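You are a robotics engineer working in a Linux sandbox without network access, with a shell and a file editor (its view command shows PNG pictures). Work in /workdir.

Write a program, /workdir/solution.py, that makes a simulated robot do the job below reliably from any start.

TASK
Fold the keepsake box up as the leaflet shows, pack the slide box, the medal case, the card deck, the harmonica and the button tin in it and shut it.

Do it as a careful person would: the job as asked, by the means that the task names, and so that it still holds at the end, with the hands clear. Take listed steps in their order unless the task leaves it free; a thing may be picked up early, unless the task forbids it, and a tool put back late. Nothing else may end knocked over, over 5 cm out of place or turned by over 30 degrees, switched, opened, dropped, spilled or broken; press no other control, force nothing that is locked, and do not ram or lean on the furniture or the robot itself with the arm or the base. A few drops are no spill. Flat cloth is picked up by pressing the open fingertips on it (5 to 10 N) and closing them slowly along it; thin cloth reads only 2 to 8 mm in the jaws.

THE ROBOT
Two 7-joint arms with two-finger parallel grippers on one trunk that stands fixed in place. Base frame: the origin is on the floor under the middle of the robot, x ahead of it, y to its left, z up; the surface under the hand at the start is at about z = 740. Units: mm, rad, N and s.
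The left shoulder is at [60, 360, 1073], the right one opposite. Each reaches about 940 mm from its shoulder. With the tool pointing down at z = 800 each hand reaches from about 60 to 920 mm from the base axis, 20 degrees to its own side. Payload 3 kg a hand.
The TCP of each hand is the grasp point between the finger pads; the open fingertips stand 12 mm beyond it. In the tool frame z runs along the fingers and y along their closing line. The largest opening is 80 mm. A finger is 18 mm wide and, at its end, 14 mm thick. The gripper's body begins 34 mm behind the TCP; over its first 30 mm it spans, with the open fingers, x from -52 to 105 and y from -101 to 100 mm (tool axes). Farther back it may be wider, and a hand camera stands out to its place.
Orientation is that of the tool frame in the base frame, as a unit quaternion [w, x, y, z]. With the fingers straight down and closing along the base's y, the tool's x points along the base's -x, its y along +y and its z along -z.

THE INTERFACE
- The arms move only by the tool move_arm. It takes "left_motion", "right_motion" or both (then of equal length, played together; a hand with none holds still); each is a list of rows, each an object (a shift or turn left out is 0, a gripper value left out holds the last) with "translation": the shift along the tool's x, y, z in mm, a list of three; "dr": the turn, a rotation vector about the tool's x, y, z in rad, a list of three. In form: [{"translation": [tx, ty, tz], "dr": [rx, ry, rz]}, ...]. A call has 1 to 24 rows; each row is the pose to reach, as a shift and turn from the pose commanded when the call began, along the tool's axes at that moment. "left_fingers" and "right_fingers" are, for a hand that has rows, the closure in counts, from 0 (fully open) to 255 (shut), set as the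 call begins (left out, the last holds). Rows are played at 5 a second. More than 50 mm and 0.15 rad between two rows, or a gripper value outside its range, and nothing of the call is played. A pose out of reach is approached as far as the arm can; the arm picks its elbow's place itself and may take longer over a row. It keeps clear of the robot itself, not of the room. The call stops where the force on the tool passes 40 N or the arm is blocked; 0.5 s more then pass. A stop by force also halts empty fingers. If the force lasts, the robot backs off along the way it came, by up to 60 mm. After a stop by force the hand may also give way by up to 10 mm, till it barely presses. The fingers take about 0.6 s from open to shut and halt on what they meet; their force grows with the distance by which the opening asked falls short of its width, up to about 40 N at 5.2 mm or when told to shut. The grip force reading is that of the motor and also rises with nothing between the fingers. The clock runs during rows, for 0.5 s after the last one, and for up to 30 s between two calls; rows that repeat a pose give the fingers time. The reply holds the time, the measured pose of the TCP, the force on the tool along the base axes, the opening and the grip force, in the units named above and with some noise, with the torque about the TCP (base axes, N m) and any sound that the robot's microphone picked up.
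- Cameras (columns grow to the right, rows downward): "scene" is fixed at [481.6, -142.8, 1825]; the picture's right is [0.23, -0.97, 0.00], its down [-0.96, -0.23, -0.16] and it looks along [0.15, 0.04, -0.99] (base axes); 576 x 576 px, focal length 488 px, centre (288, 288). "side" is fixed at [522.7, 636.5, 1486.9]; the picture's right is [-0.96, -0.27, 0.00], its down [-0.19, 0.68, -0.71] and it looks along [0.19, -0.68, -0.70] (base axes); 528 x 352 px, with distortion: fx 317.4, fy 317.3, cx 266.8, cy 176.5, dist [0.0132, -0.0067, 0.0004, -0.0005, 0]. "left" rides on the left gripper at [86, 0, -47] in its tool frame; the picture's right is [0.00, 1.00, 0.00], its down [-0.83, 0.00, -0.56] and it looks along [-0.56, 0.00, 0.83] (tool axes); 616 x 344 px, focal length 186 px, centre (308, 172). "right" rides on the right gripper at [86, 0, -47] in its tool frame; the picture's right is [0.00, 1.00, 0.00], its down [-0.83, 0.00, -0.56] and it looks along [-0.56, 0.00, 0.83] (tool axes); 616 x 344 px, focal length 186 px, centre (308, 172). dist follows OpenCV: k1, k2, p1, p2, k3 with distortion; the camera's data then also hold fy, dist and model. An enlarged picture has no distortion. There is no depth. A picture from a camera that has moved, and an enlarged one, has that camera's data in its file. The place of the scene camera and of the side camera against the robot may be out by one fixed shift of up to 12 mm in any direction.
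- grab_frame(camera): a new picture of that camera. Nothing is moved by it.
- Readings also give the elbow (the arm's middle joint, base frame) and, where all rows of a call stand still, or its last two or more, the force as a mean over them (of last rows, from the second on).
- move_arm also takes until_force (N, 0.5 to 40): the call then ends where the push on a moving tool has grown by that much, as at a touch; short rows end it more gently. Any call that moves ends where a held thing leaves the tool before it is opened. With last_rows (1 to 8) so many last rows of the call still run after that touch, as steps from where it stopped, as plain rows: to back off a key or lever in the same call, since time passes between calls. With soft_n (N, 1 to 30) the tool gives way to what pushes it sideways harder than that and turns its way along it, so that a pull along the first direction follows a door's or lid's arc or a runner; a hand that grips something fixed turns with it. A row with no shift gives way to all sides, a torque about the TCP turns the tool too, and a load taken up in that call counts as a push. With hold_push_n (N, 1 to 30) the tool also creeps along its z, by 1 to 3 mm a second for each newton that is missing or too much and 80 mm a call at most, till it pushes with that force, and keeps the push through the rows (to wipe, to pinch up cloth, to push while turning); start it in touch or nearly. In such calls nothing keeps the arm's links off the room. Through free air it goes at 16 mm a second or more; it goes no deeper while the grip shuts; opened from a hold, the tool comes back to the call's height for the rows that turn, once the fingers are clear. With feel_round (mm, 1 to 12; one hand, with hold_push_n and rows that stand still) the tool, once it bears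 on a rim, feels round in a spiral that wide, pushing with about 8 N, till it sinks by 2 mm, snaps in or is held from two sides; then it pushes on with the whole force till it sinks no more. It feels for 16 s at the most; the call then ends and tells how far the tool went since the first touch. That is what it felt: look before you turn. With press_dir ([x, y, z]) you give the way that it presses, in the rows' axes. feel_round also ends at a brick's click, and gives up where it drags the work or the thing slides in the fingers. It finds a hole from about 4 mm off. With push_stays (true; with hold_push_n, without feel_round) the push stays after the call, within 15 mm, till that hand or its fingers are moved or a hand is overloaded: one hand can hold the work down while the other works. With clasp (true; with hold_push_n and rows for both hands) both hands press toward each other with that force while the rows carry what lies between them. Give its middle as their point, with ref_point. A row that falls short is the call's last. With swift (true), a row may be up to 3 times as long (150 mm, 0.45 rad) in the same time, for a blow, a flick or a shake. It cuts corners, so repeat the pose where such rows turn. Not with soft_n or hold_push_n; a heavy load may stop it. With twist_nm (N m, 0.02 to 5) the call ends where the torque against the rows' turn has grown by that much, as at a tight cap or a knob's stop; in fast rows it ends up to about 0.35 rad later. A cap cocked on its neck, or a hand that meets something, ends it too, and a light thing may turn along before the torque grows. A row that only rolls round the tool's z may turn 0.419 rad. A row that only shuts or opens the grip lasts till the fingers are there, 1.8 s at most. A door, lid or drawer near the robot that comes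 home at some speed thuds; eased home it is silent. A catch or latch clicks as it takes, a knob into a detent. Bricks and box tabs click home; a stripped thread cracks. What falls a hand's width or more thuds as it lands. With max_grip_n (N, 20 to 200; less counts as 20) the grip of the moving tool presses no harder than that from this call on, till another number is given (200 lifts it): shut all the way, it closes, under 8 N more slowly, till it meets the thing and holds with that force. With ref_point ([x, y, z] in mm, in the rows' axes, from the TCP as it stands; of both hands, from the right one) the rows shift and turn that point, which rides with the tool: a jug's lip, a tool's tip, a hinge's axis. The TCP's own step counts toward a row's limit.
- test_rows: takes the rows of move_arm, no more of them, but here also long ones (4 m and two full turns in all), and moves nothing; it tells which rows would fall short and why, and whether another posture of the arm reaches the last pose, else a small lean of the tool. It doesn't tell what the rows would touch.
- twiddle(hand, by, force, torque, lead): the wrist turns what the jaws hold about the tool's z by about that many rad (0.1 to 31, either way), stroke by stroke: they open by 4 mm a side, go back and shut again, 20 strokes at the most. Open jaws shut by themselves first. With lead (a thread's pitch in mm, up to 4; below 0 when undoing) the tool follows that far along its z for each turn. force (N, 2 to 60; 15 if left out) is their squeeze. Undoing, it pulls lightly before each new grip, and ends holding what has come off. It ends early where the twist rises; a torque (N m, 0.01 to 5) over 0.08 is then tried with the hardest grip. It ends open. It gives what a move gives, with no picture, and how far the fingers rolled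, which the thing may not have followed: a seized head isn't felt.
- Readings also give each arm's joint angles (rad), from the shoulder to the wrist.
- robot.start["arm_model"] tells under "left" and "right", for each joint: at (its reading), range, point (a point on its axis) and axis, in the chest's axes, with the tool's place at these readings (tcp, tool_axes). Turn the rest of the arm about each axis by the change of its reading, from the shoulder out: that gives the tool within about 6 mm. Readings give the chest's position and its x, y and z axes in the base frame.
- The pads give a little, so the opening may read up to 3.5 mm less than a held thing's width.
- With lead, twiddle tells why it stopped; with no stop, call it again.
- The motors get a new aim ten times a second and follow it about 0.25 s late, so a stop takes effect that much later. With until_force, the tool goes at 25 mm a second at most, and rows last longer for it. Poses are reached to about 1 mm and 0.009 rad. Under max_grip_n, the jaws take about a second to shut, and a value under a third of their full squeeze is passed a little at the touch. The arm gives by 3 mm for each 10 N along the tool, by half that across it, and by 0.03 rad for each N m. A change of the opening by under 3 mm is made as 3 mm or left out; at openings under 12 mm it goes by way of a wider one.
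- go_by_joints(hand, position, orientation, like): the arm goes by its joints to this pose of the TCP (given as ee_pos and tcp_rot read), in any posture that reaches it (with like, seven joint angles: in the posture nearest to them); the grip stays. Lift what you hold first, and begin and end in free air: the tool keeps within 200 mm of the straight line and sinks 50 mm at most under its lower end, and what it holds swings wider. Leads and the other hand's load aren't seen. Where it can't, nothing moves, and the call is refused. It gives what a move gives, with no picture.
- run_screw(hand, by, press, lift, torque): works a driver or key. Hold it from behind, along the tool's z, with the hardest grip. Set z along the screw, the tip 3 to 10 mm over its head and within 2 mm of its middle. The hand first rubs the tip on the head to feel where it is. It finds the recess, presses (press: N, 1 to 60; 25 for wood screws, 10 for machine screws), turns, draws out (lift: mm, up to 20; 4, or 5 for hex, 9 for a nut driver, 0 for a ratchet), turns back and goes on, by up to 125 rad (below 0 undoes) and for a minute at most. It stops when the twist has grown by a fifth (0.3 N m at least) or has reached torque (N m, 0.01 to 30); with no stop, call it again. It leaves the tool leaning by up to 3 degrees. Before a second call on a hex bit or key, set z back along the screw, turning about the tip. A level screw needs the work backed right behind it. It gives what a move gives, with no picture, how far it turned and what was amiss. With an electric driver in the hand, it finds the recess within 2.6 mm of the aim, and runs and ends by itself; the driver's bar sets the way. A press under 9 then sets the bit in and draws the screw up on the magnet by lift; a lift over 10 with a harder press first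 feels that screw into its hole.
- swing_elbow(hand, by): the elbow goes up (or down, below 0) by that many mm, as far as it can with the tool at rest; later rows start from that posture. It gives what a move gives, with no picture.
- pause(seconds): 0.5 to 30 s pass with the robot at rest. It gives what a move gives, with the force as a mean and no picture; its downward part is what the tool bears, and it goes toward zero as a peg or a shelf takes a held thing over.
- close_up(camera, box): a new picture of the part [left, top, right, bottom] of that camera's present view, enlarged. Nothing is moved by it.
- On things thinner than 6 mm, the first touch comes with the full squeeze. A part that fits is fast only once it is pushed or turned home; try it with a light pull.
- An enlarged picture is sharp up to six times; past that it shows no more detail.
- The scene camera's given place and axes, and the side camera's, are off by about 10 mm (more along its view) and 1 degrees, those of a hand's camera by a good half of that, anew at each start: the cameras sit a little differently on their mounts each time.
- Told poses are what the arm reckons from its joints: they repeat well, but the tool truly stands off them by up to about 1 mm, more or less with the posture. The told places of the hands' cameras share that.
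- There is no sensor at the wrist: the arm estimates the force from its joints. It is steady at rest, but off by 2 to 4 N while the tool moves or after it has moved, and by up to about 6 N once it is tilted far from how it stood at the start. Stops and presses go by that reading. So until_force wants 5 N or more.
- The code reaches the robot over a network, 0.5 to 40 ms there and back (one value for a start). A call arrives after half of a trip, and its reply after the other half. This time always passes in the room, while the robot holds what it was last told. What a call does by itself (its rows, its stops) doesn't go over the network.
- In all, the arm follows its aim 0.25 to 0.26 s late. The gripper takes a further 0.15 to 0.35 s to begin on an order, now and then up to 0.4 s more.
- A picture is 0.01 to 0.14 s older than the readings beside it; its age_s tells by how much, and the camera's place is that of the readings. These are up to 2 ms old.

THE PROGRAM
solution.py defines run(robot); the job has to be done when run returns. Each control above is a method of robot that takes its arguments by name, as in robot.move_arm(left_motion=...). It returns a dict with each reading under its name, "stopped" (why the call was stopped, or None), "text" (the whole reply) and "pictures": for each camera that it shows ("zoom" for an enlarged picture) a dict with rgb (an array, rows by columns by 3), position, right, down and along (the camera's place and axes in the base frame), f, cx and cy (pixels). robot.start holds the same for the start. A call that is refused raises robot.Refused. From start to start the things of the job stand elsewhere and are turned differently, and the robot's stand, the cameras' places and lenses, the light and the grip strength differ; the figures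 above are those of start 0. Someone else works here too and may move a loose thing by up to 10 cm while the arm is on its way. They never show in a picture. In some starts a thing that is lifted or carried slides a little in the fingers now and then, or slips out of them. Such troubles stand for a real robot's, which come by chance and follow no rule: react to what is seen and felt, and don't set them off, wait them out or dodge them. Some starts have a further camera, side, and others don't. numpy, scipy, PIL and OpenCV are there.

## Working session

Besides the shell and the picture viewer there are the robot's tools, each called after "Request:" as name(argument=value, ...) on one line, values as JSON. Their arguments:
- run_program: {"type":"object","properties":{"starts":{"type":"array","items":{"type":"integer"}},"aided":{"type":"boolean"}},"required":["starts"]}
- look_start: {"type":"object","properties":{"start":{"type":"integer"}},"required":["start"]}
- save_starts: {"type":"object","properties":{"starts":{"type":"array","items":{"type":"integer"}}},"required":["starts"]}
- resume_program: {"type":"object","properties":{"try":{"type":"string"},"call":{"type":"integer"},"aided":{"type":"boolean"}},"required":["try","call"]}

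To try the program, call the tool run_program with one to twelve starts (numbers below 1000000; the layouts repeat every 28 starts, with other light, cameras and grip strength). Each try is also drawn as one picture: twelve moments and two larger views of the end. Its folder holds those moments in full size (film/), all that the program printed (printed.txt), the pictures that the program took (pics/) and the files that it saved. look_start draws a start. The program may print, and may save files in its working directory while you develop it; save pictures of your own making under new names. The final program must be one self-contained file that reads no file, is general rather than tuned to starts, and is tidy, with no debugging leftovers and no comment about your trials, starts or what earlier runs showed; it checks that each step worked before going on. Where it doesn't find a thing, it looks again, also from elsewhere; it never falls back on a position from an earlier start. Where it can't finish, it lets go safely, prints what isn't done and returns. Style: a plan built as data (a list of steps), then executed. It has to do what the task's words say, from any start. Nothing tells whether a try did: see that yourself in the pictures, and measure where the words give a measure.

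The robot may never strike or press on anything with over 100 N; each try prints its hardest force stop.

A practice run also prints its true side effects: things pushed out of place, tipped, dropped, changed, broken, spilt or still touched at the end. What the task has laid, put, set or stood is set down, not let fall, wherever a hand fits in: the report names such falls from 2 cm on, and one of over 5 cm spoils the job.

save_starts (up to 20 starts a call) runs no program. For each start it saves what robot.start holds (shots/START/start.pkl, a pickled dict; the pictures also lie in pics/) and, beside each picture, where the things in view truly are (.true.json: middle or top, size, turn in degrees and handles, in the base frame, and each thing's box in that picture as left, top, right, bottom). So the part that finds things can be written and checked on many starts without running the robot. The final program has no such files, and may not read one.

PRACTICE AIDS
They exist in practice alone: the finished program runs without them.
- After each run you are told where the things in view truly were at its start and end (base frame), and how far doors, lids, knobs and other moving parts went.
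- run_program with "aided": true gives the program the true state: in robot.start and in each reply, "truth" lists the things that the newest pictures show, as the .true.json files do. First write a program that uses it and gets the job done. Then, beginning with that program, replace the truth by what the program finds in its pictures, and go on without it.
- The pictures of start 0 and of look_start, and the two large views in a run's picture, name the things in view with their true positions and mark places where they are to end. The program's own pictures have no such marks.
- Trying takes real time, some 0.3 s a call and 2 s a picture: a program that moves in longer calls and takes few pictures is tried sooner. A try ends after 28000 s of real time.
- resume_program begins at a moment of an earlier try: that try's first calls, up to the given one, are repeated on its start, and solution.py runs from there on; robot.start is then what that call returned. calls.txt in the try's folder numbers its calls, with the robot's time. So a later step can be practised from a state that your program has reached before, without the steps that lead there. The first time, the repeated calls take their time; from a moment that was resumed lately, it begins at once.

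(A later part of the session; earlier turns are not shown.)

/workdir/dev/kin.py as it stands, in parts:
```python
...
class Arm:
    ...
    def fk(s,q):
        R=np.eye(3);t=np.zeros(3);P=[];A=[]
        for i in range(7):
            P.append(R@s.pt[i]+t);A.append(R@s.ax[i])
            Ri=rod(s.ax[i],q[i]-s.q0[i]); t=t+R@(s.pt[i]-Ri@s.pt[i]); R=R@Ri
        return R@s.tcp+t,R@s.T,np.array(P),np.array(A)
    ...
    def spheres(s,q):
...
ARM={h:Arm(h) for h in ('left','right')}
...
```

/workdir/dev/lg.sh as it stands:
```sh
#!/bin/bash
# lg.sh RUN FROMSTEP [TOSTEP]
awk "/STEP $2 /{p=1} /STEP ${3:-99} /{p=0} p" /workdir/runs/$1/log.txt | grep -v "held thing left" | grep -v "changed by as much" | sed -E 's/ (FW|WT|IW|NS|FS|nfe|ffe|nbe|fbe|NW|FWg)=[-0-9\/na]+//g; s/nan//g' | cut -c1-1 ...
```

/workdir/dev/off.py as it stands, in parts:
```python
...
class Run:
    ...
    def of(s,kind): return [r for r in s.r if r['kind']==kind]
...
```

```bash
cd /workdir/dev; ./lg.sh 102_start93 21 | sed -n '5,40p' | cut -c1-125; python3 -c "
from off import *
import kin
for name,a,b in (('102_start87',1296,1331),('101_start3',1342,1378),('100_start59',1260,1296)):
    R=Run(name); o=[]
    for r in R.of('move'):
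        if a<=r['n']<=b and r['hand']=='right':
            S=kin.ARM['right'].spheres(np.array(r['q']['right'])); o.append(int(kin.ARM['right'].fk(np.array(r['q']['right']))[2][3][1]))
    print(name,o, np.array(r['q']['right']).round(2).tolist())
"; grep -h elbow ../runs/102_start*/log.txt
```

```text
#1057 1471s   measure ok [0.92] 0.1s at 635 -36 -1.3 err 0.4 -1.5 -0.3 | BW=3/ FL=55/
#1057 1471s  > seek slide box
#1061 1477s   sight slide box ok [673.2 380.5  19.5] err [ 0.2  0.5 -0.5] [0.92]
#1061 1477s  < seek T 635 -34 -1 BW=4 LID=-2 FL=55
#1064 1480s   sight slide box ok [672.4 379.8  18.8] err [-0.6 -0.2 -1.2] [0.85]
#1064 1480s  > slide left slide box [672.4, 407.8]
#1072 1489s  < slide T 637 5 -1 BW=3 LID=-3 FL=40
#1076 1493s   sight slide box ok [674.6 429.6   9. ] err [-0.4 -0.4  0. ] [0.54]
#1079 1495s   sight slide box ok [675.1 429.9   9. ] err [ 0.1 -0.1  0. ] [0.62]
#1079 1495s  > take left slide box
#1085 1508s  < take False T 697 35 9 BW=2 LID=-3 FL=40
#1088 1510s   sight slide box ok [674.2 458.1 183.8] err [-0.8  0.1 -0.2] [0.62]
#1091 1512s   sight slide box ok [674.3 457.7   4.5] err [-0.7 -0.3  0.5] [0.67]
#1091 1512s  > take left slide box
#1097 1523s  < take False T 675 66 6 BW=2 LID=-3 FL=43
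#1101 1526s   sight slide box ok [669.9 482.8   9. ] err [-0.1 -1.2  0. ] [0.54]
#1104 1528s   sight slide box ok [670.2 483.2   8.2] err [ 0.2 -0.8 -0.8] [0.56]
#1104 1528s  > take left slide box
#1110 1538s  < take False T 677 93 7 BW=2 LID=-3 FL=44
#1114 1541s   sight slide box ok [667.3 510.7   8.2] err [-0.7 -0.3 -0.8] [0.55]
#1117 1543s   sight slide box ok [667.2 510.7   8.2] err [-0.8 -0.3 -0.8] [0.6]
#1117 1543s  > take left slide box
#1123 1553s  < take False T 681 123 8 BW=2 LID=-3 FL=47
#1127 1556s   sight slide box ok [663.2 537.1   7.5] err [-0.8 -0.9 -0.5] [0.53]
#1130 1558s   sight slide box ok [663.4 537.6   7.5] err [-0.6 -0.4 -0.5] [0.58]
#1130 1558s  > take left slide box
#1136 1571s  < take False T 677 144 8 BW=6 LID=-3 FL=13
#1140 1574s   sight slide box FAILED [663.4 537.6   7.5] err [ 0.4 -2.4 -0.5] [-0.09]
#1140 1574s  > seek slide box
#1143 1577s   sight slide box FAILED [663.4 537.6   7.5] err [ 0.4 -2.4 -0.5] [-0.11]
#1146 1580s   sight slide box FAILED [663.4 537.6   7.5] err [ 0.4 -2.4 -0.5] [0.0]
#1149 1583s   sight slide box FAILED [663.4 537.6   7.5] err [ 0.4 -2.4 -0.5] [0.0]
#1152 1587s   sight slide box FAILED [663.4 537.6   7.5] err [ 0.4 -2.4 -0.5] [-0.07]
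#1155 1592s   sight slide box FAILED [663.4 537.6   7.5] err [ 0.4 -2.4 -0.5] [0.0]
#1155 1592s GAVE UP the slide box is lost from sight
#1155 1592s  > let_go
102_start87 [-140, -141, -169, -204, -241, -275, -312, -360, -424, -491, -338, -348, -361, -362, -362, -349, -338, -342, -343, -376, -401, -395, -410, -421, -433, -442, -455, -469, -465] [-0.02, -0.69, -0.18, 2.98, -0.15, 0.85, -0.06]
101_start3 [-139, -138, -167, -202, -240, -273, -309, -360, -421, -489, -373, -385, -407, -407, -380, -286, -272, -174, -162, -183, -181, -168, -186, -199, -208, -220, -227, -227, -227, -223] [0.01, -0.7, -0.21, 2.98, -0.18, 0.86, -0.03]
100_start59 [-128, -128, -156, -190, -227, -258, -286, -312, -333, -353, -358, -363, -363, -314, -259, -256, -166, -151, -173, -173, -199, -217, -232, -233, -231, -230, -228, -228, -225, -226] [-0.03, -0.69, -0.17, 2.98, -0.14, 0.85, -0.06]
#1242 1637s   elbow right [254.0, -449.8, 1320.0] -> [203.1, -331.9, 1365.1]
#1391 1936s   elbow right [247.3, -481.0, 1311.7] -> [178.0, -332.1, 1375.8]
#1292 1676s   elbow left [269.1, 458.1, 1303.9] -> [194.1, 321.1, 1368.0]
#1332 1775s   elbow right [205.1, -438.9, 1355.1] -> [170.0, -339.0, 1380.0]
#1451 1918s   elbow right [246.0, -480.0, 1313.0] -> [173.9, -329.0, 1377.0]
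#1307 1702s   elbow right [251.9, -490.8, 1302.1] -> [181.0, -338.1, 1376.1]
#1320 1699s   elbow right [252.1, -431.0, 1327.9] -> [179.1, -298.1, 1371.1]
```

```bash
cd /workdir && wc -l src/*.py
```

```text
  267 src/a_base.py
  128 src/b_model.py
  237 src/c_vision.py
  121 src/d_things.py
  165 src/e_pinch.py
  454 src/f_job.py
  527 src/g_fold.py
 1899 total
```

```bash
cd /workdir && cat src/a_base.py src/b_model.py
```

```text
"""Fold the keepsake box, pack the five keepsakes in it and shut it.

Lengths are in mm, angles in degrees, forces in N. All is worked out for a blank whose lid
lies to the robot's left; for one that lies the other way round, the room is mirrored.

The blank's own frame has its origin on the table under the middle of the base, x across the
blank (away from the robot) and y along it, from the front wall to the lid.
"""
from collections import namedtuple
from contextlib import suppress

import cv2
import numpy as np
from scipy.spatial.transform import Rotation

TABLE = 740.0
HANDS = ('left', 'right')
OTHER = {'left': 'right', 'right': 'left'}
SIDE = {'left': 1, 'right': -1}
SHOULDER = {hand: np.array([60.0, 360.0 * SIDE[hand], 1073.0]) for hand in HANDS}
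REACH = 775.0                       # from the shoulder, in plan, with the fingers on the table
DOWN = np.diag([-1.0, 1.0, -1.0])   # fingers down, closing along y, camera toward the robot
UP = np.array([0.0, 0.0, 1.0])
TIP = 11.7                          # the fingertips' end, beyond the TCP
FINGER = 13.5                       # a fingertip's thickness
HALF_FINGER = 8.75                  # half its width


class Stopped(Exception):
    """A move ended short of its goal."""


class GiveUp(Exception):
    """A step could not be done."""


def turn(axis, angle):
    """The rotation by angle about a unit axis."""
    x, y, z = axis
    cross = np.array([[0, -z, y], [z, 0, -x], [-y, x, 0]], float)
    angle = np.radians(angle)
    return np.eye(3) + np.sin(angle) * cross + (1 - np.cos(angle)) * cross @ cross


def rx(angle):
    return turn((1, 0, 0), angle)


def ry(angle):
    return turn((0, 1, 0), angle)


def rz(angle):
    return turn((0, 0, 1), angle)


def unit(angle):
    return np.array([np.cos(np.radians(angle)), np.sin(np.radians(angle))])


def heading(vector):
    return float(np.degrees(np.arctan2(vector[1], vector[0])))


def wrap(angle, period=360.0):
    return (angle + period / 2) % period - period / 2


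def reach(hand, point):
    return float(np.linalg.norm((np.asarray(point)[:2] - SHOULDER[hand][:2])))


def tip_pose(point, rotation, x=0.0, y=0.0):
    """The pose that brings the point (x, y) of the plane of the fingertips to point."""
    return np.asarray(point, float) - rotation @ [x, y, TIP], rotation


def raised(pose, height):
    return pose[0] + UP * height, pose[1]


# ---------------------------------------------------------------------------------- the arms

class Arms:
    """Moves the hands to poses (position, rotation) given in the base frame."""

    def __init__(self, robot):
        self.robot = robot
        self.reply = robot.start
        self.flip = np.eye(3)
        self.name = {hand: hand for hand in HANDS}
        self.aim = {hand: self.pose(hand) for hand in HANDS}
        self.clicks = 0

    def mirror(self):
        """From now on, see the room mirrored left to right."""
        self.flip = np.diag([1.0, -1.0, 1.0])
        self.name = OTHER
        old = self.aim
        self.aim = {OTHER[hand]: (self.flip @ p, self.flip @ r @ self.flip) for hand, (p, r) in old.items()}

    def read(self, hand, what):
        return self.reply[f'{self.name[hand]}_{what}']

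    def pose(self, hand):
        w, x, y, z = self.read(hand, 'tcp_rot')
        rotation = Rotation.from_quat([x, y, z, w]).as_matrix()
        return self.flip @ self.read(hand, 'ee_pos'), self.flip @ rotation @ self.flip

    def force(self, hand):
        return self.flip @ self.read(hand, 'contact_force')

    def gap(self, hand):
        return self.read(hand, 'finger_gap')

    def call(self, control, **options):
        self.reply = getattr(self.robot, control)(**options)
        self.clicks += str(self.reply.get('heard', '')).count('click')

    def pause(self, seconds):
        self.call('pause', seconds=seconds)
        if self.reply['stopped']:
            self.aim = {hand: self.pose(hand) for hand in HANDS}
            raise Stopped(self.reply['stopped'])

    def picture(self, hand):
        """A picture from the hand at rest in free air."""
        self.pause(0.5)
        self.aim[hand] = self.pose(hand)
        return self.robot.grab_frame(camera=self.name[hand])['pictures'][self.name[hand]]

    def play(self, hand, poses, gap=None, **options):
        """One call of move_arm, with a row for each pose."""
        name = self.name[hand]
        if gap is not None:
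            options[f'{name}_fingers'] = int(round(255 * (1 - np.clip(gap, 0, 80) / 80)))
        for _ in range(10):
            origin, axes = self.aim[hand]
            rows = [{'translation': (self.flip @ axes.T @ (p - origin)).tolist(),
                     'dr': Rotation.from_matrix(self.flip @ axes.T @ r @ self.flip).as_rotvec().tolist()}
                    for p, r in poses]
            self.call('move_arm', **{f'{name}_motion': rows}, **options)
            why = self.reply['stopped']
            if not why and any(key.startswith(name) and 'out of reach' in key for key in self.reply):
                why = 'out of reach'
            if not why:
                self.aim[hand] = poses[-1]
                return
            here = self.aim[hand] = self.pose(hand)
            if 'held thing left' not in why:
                break
            nearest = np.argmin([np.linalg.norm(p - here[0]) + 100 * np.linalg.norm(r - here[1]) for p, r in poses])
            poses = poses[nearest:]
        raise Stopped(why)

    def move(self, hand, poses, gap=None, step=40.0, swing=7.5, **options):
        """Go through the poses in straight lines, in rows of at most step mm and swing degrees."""
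        rows = []
        p0, r0 = self.aim[hand]
        for p, r in poses:
            spin = Rotation.from_matrix(r0.T @ r).as_rotvec()
            span = max(np.linalg.norm(p - p0) / step, np.degrees(np.linalg.norm(spin)) / swing)
            count = max(1, int(np.ceil(span - 1e-6)))
            for part in np.arange(1, count + 1) / count:
                rows.append((p0 + (p - p0) * part, r0 @ Rotation.from_rotvec(spin * part).as_matrix()))
            p0, r0 = p, r
        for first in range(0, len(rows), 24):
            self.play(hand, rows[first:first + 24], gap, **options)

    def shift(self, hand, offset, gap=None, **options):
        p, r = self.aim[hand]
        self.move(hand, [(p + offset, r)], gap, **options)

    def grip(self, hand, gap, rows=4, **options):
        """Open or shut the fingers. A jolt as they meet something is no reason to stop."""
        pose = self.aim[hand]
        try:
            self.play(hand, [pose] * rows, gap, **options)
        except Stopped:
            self.play(hand, [pose] * rows, gap, **options)

    def touch(self, hand, pose, force=7):
        """Go slowly to pose; True if the hand met something on the way."""
        try:
            self.move(hand, [pose], step=5, until_force=force)
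        except Stopped:
            return True
        return False

    def inward(self, hand):
        way = (SHOULDER[hand] - self.aim[hand][0]) * [1, 1, 0]
        return way / np.linalg.norm(way)

    def trim(self, hand, wanted, limit):
        """The shift that brings the force on the tool toward wanted, given how the arm yields."""
        shift = (self.force(hand) - wanted) * [0.13, 0.13, 0.3]
        shift -= 0.22 * shift[2] * self.inward(hand)
        return shift * min(1.0, limit / (np.linalg.norm(shift) + 1e-9))

    def bear(self, hand, wanted, limit=3.5, steps=12):
        """Sink in small steps till the force on the tool is as wanted."""
        for _ in range(steps):
            if self.force(hand)[2] > wanted[2] - 2:
                return
            self.shift(hand, self.trim(hand, wanted, limit), step=1.2)

    def rise(self, hand, height, gap=None):
        """Go straight up out of a contact."""
        self.shift(hand, UP * height, gap)
        self.aim[hand] = self.pose(hand)

    def lift(self, hand, height):
        """Rise till the TCP is at least height above the table."""
        rise = TABLE + height - self.aim[hand][0][2]
        if rise > 1:
            self.shift(hand, UP * rise)

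    def travel(self, hand, pose, gap=None, height=105.0):
        """Go to pose over the top of everything, turning the wrist by way of its middle."""
        p0, r0 = self.aim[hand]
        p1, r1 = pose
        way = []
        if p0[2] < TABLE + height - 1:
            self.lift(hand, height)
            p0 = self.aim[hand][0]
        above = np.append(p1[:2], max(p1[2], TABLE + height))
        start, end = heading(-r0[:, 0]), heading(-r1[:, 0])
        if abs(end - start) > 130:
            way.append(((p0 + above) / 2, rz((start + end) / 2) @ DOWN))
        way.append((above, r1))
        if above[2] > p1[2]:
            way.append(pose)
        self.move(hand, way, gap)

    def park(self, hand):
        """Wait to the side, where the other arm has room. Going by the joints also sets the elbow straight."""
        name, spot = self.name[hand], np.array([350.0, 410.0 * SIDE[hand], TABLE + 230])
        if np.linalg.norm(self.aim[hand][0] - spot) < 8:
            return
        self.lift(hand, 130)
        swing = -0.17 * SIDE[name]
        try:
            self.call('go_by_joints', hand=name, position=(self.flip @ spot).tolist(), orientation=[0, 0, 1, 0],
                      like=[swing, -0.68, 0, 2.98, 0, 0.85, swing])
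        except self.robot.Refused:
            self.travel(hand, (spot, DOWN))
        self.aim[hand] = self.pose(hand)
        if self.reply['stopped']:
            raise Stopped(self.reply['stopped'])

    def tuck_elbow(self, hand):
        """Raise an elbow that has swung far out, where it could meet a wall."""
        if abs(self.read(hand, 'elbow')[1]) > 430:
            with suppress(self.robot.Refused):
                self.call('swing_elbow', hand=self.name[hand], by=100)
                self.aim[hand] = self.pose(hand)

    def take_turn(self, hand):
        """Get the other arm out of the way, and straighten this one if its elbow has wandered."""
        self.park(OTHER[hand])
        self.straighten(hand)

    def straighten(self, hand):
        if abs(self.read(hand, 'joint angles')[2]) > 0.7:
            self.park(hand)


# --------------------------------------------------------------------------------- the blank

Panel = namedtuple('Panel', 'parent hinge out length pieces')     # the pieces are convex outlines


def both_halves(half):
    return half + [(-x, y) for x, y in reversed(half)]


def cut_blank():
    """The panels of the flat blank, each after the one that it hangs on."""
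    def strip(parent, start, end, half_widths, *more):
        outline = both_halves(list(zip(half_widths, (start, end))))
        return Panel(parent, (0, start), (0, np.sign(end)), abs(end - start), [outline, *more])

    tabs = [[(s * 38, -212), (s * 73, -212), (s * 73, -217), (s * 38, -217)] for s in (-1, 1)]
    panels = {
        'base': Panel(None, None, None, None, [both_halves([(101.6, -106.5), (101.6, 106.5)])]),
        'front wall': strip('base', -106.5, -157.6, (101.6, 101.6)),
        'wall top': strip('front wall', -157.6, -164.1, (98.8, 98.8)),
        'inner wall': strip('wall top', -164.1, -214.0, (99.0, 96.2), *tabs),
        'back wall': strip('base', 106.5, 157.6, (101.6, 101.6)),
        'lid': strip('back wall', 157.6, 360.5, (97.0, 97.0)),
        'flap': strip('lid', 360.5, 404.6, (93.0, 80.5)),
    }
    for name, s in (('near', -1), ('far', 1)):
        side = [(101.6, -103.2), (153.0, -103.2), (153.0, 103.2), (101.6, 103.2)]
        panels[f'{name} side'] = Panel('base', (s * 101.6, 0), (s, 0), 51.4, [[(s * x, y) for x, y in side]])
        for end, e in (('front', -1), ('back', 1)):
            ear = [(104.8, 103.2), (150.8, 103.2), (150.8, 144.0), (140.5, 163.0), (104.8, 163.0)]
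            panels[f'{name} {end} ear'] = Panel(f'{name} side', (s * 127, e * 103.2), (0, e), 59.8,
                                                [[(s * x, e * y) for x, y in ear]])
        wing = [(97.0, 163.0), (114.0, 171.5), (129.0, 190.0), (140.2, 212.0), (140.2, 338.5), (97.0, 355.5)]
        panels[f'{name} wing'] = Panel('lid', (s * 97, 240), (s, 0), 43.2, [[(s * x, y) for x, y in wing]])
    return panels


PANELS = cut_blank()
HINGES = [name for name, panel in PANELS.items() if panel.parent]
INDEX = {name: 3 + i for i, name in enumerate(HINGES)}     # a state is x, y, yaw and the hinges' angles
HALF_CARD = 1.5


def rim(outline, spacing=9.0):
    """Points round a panel's outline, the outline's direction at each, and which are corners."""
    corners = np.array([(x, y, 0.0) for x, y in outline])
    points, ways, is_corner = [], [], []
    for a, b in zip(corners, np.roll(corners, -1, axis=0)):
        length = np.linalg.norm(b - a)
        count = max(2, int(round(length / spacing)))
        points += [a + (b - a) * i / count for i in range(count)]
        ways += [(b - a) / length] * count
        is_corner += [True] + [False] * (count - 1)
    return np.array(points), np.array(ways), np.array(is_corner)


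RIMS = [(i, rim(outline)) for i, panel in enumerate(PANELS.values()) for outline in panel.pieces]
RIM_POINT, RIM_WAY, RIM_CORNER = (np.concatenate(part) for part in zip(*(parts for _, parts in RIMS)))
RIM_PANEL = np.concatenate([np.full(len(parts[0]), i) for i, parts in RIMS])
RIM_PARTS = np.split(np.arange(len(RIM_POINT)), np.cumsum([len(parts[0]) for _, parts in RIMS])[:-1])


def unfold(state):
    """Where each panel lies: its rotation and its offset, as two arrays."""
    placed = {'base': (rz(state[2]), np.array([state[0], state[1], TABLE + HALF_CARD]))}
    for name in HINGES:
        panel = PANELS[name]
        rotation, offset = placed[panel.parent]
        angle = state[INDEX[name]]
        if angle:
            fold = turn((panel.out[1], -panel.out[0], 0), angle)
            hinge = np.array([*panel.hinge, 0.0])
            rotation, offset = rotation @ fold, offset + rotation @ (hinge - fold @ hinge)
        placed[name] = rotation, offset
    return tuple(np.array(part) for part in zip(*placed.values()))


def place(frames, points, panels):
    rotations, offsets = frames
    return np.einsum('nij,nj->ni', rotations[panels], points) + offsets[panels]


def faces(state):
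    """The rim points of the card's lower and upper faces."""
    frames = unfold(state)
    middle = place(frames, RIM_POINT, RIM_PANEL)
    normal = HALF_CARD * frames[0][RIM_PANEL, :, 2]
    return np.stack([middle - normal, middle + normal])


def distance_to_blank(points, pose):
    """The least distance, in plan, from the points to a flat blank at pose."""
    local = (points - pose[:2]) @ rz(pose[2])[:2, :2]
    return min(np.linalg.norm(np.maximum(abs(local - middle) - half, 0), axis=1).min()
               for middle, half in (((0, 0), (153, 160)), ((0, 257), (140, 93)), ((0, 93.5), (97, 309.5))))


class Blank:
    """What is known of the blank: where it lies and how far each crease is bent."""

    def __init__(self):
        self.state = np.zeros(3 + len(HINGES))

    def __getitem__(self, hinge):
        return float(self.state[INDEX[hinge]])

    def __setitem__(self, hinge, angle):
        self.state[INDEX[hinge]] = angle

    @property
    def yaw(self):
        return float(self.state[2])

    @property
    def axes(self):
        return rz(self.yaw)

    @property
    def height(self):
        return float(faces(self.state)[..., 2].max()) - TABLE

    def point(self, x, y, z=0.0):
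        return np.array([self.state[0], self.state[1], TABLE]) + self.axes @ [x, y, z]

    def local(self, points):
        return (points - self.point(0, 0)) @ self.axes
```

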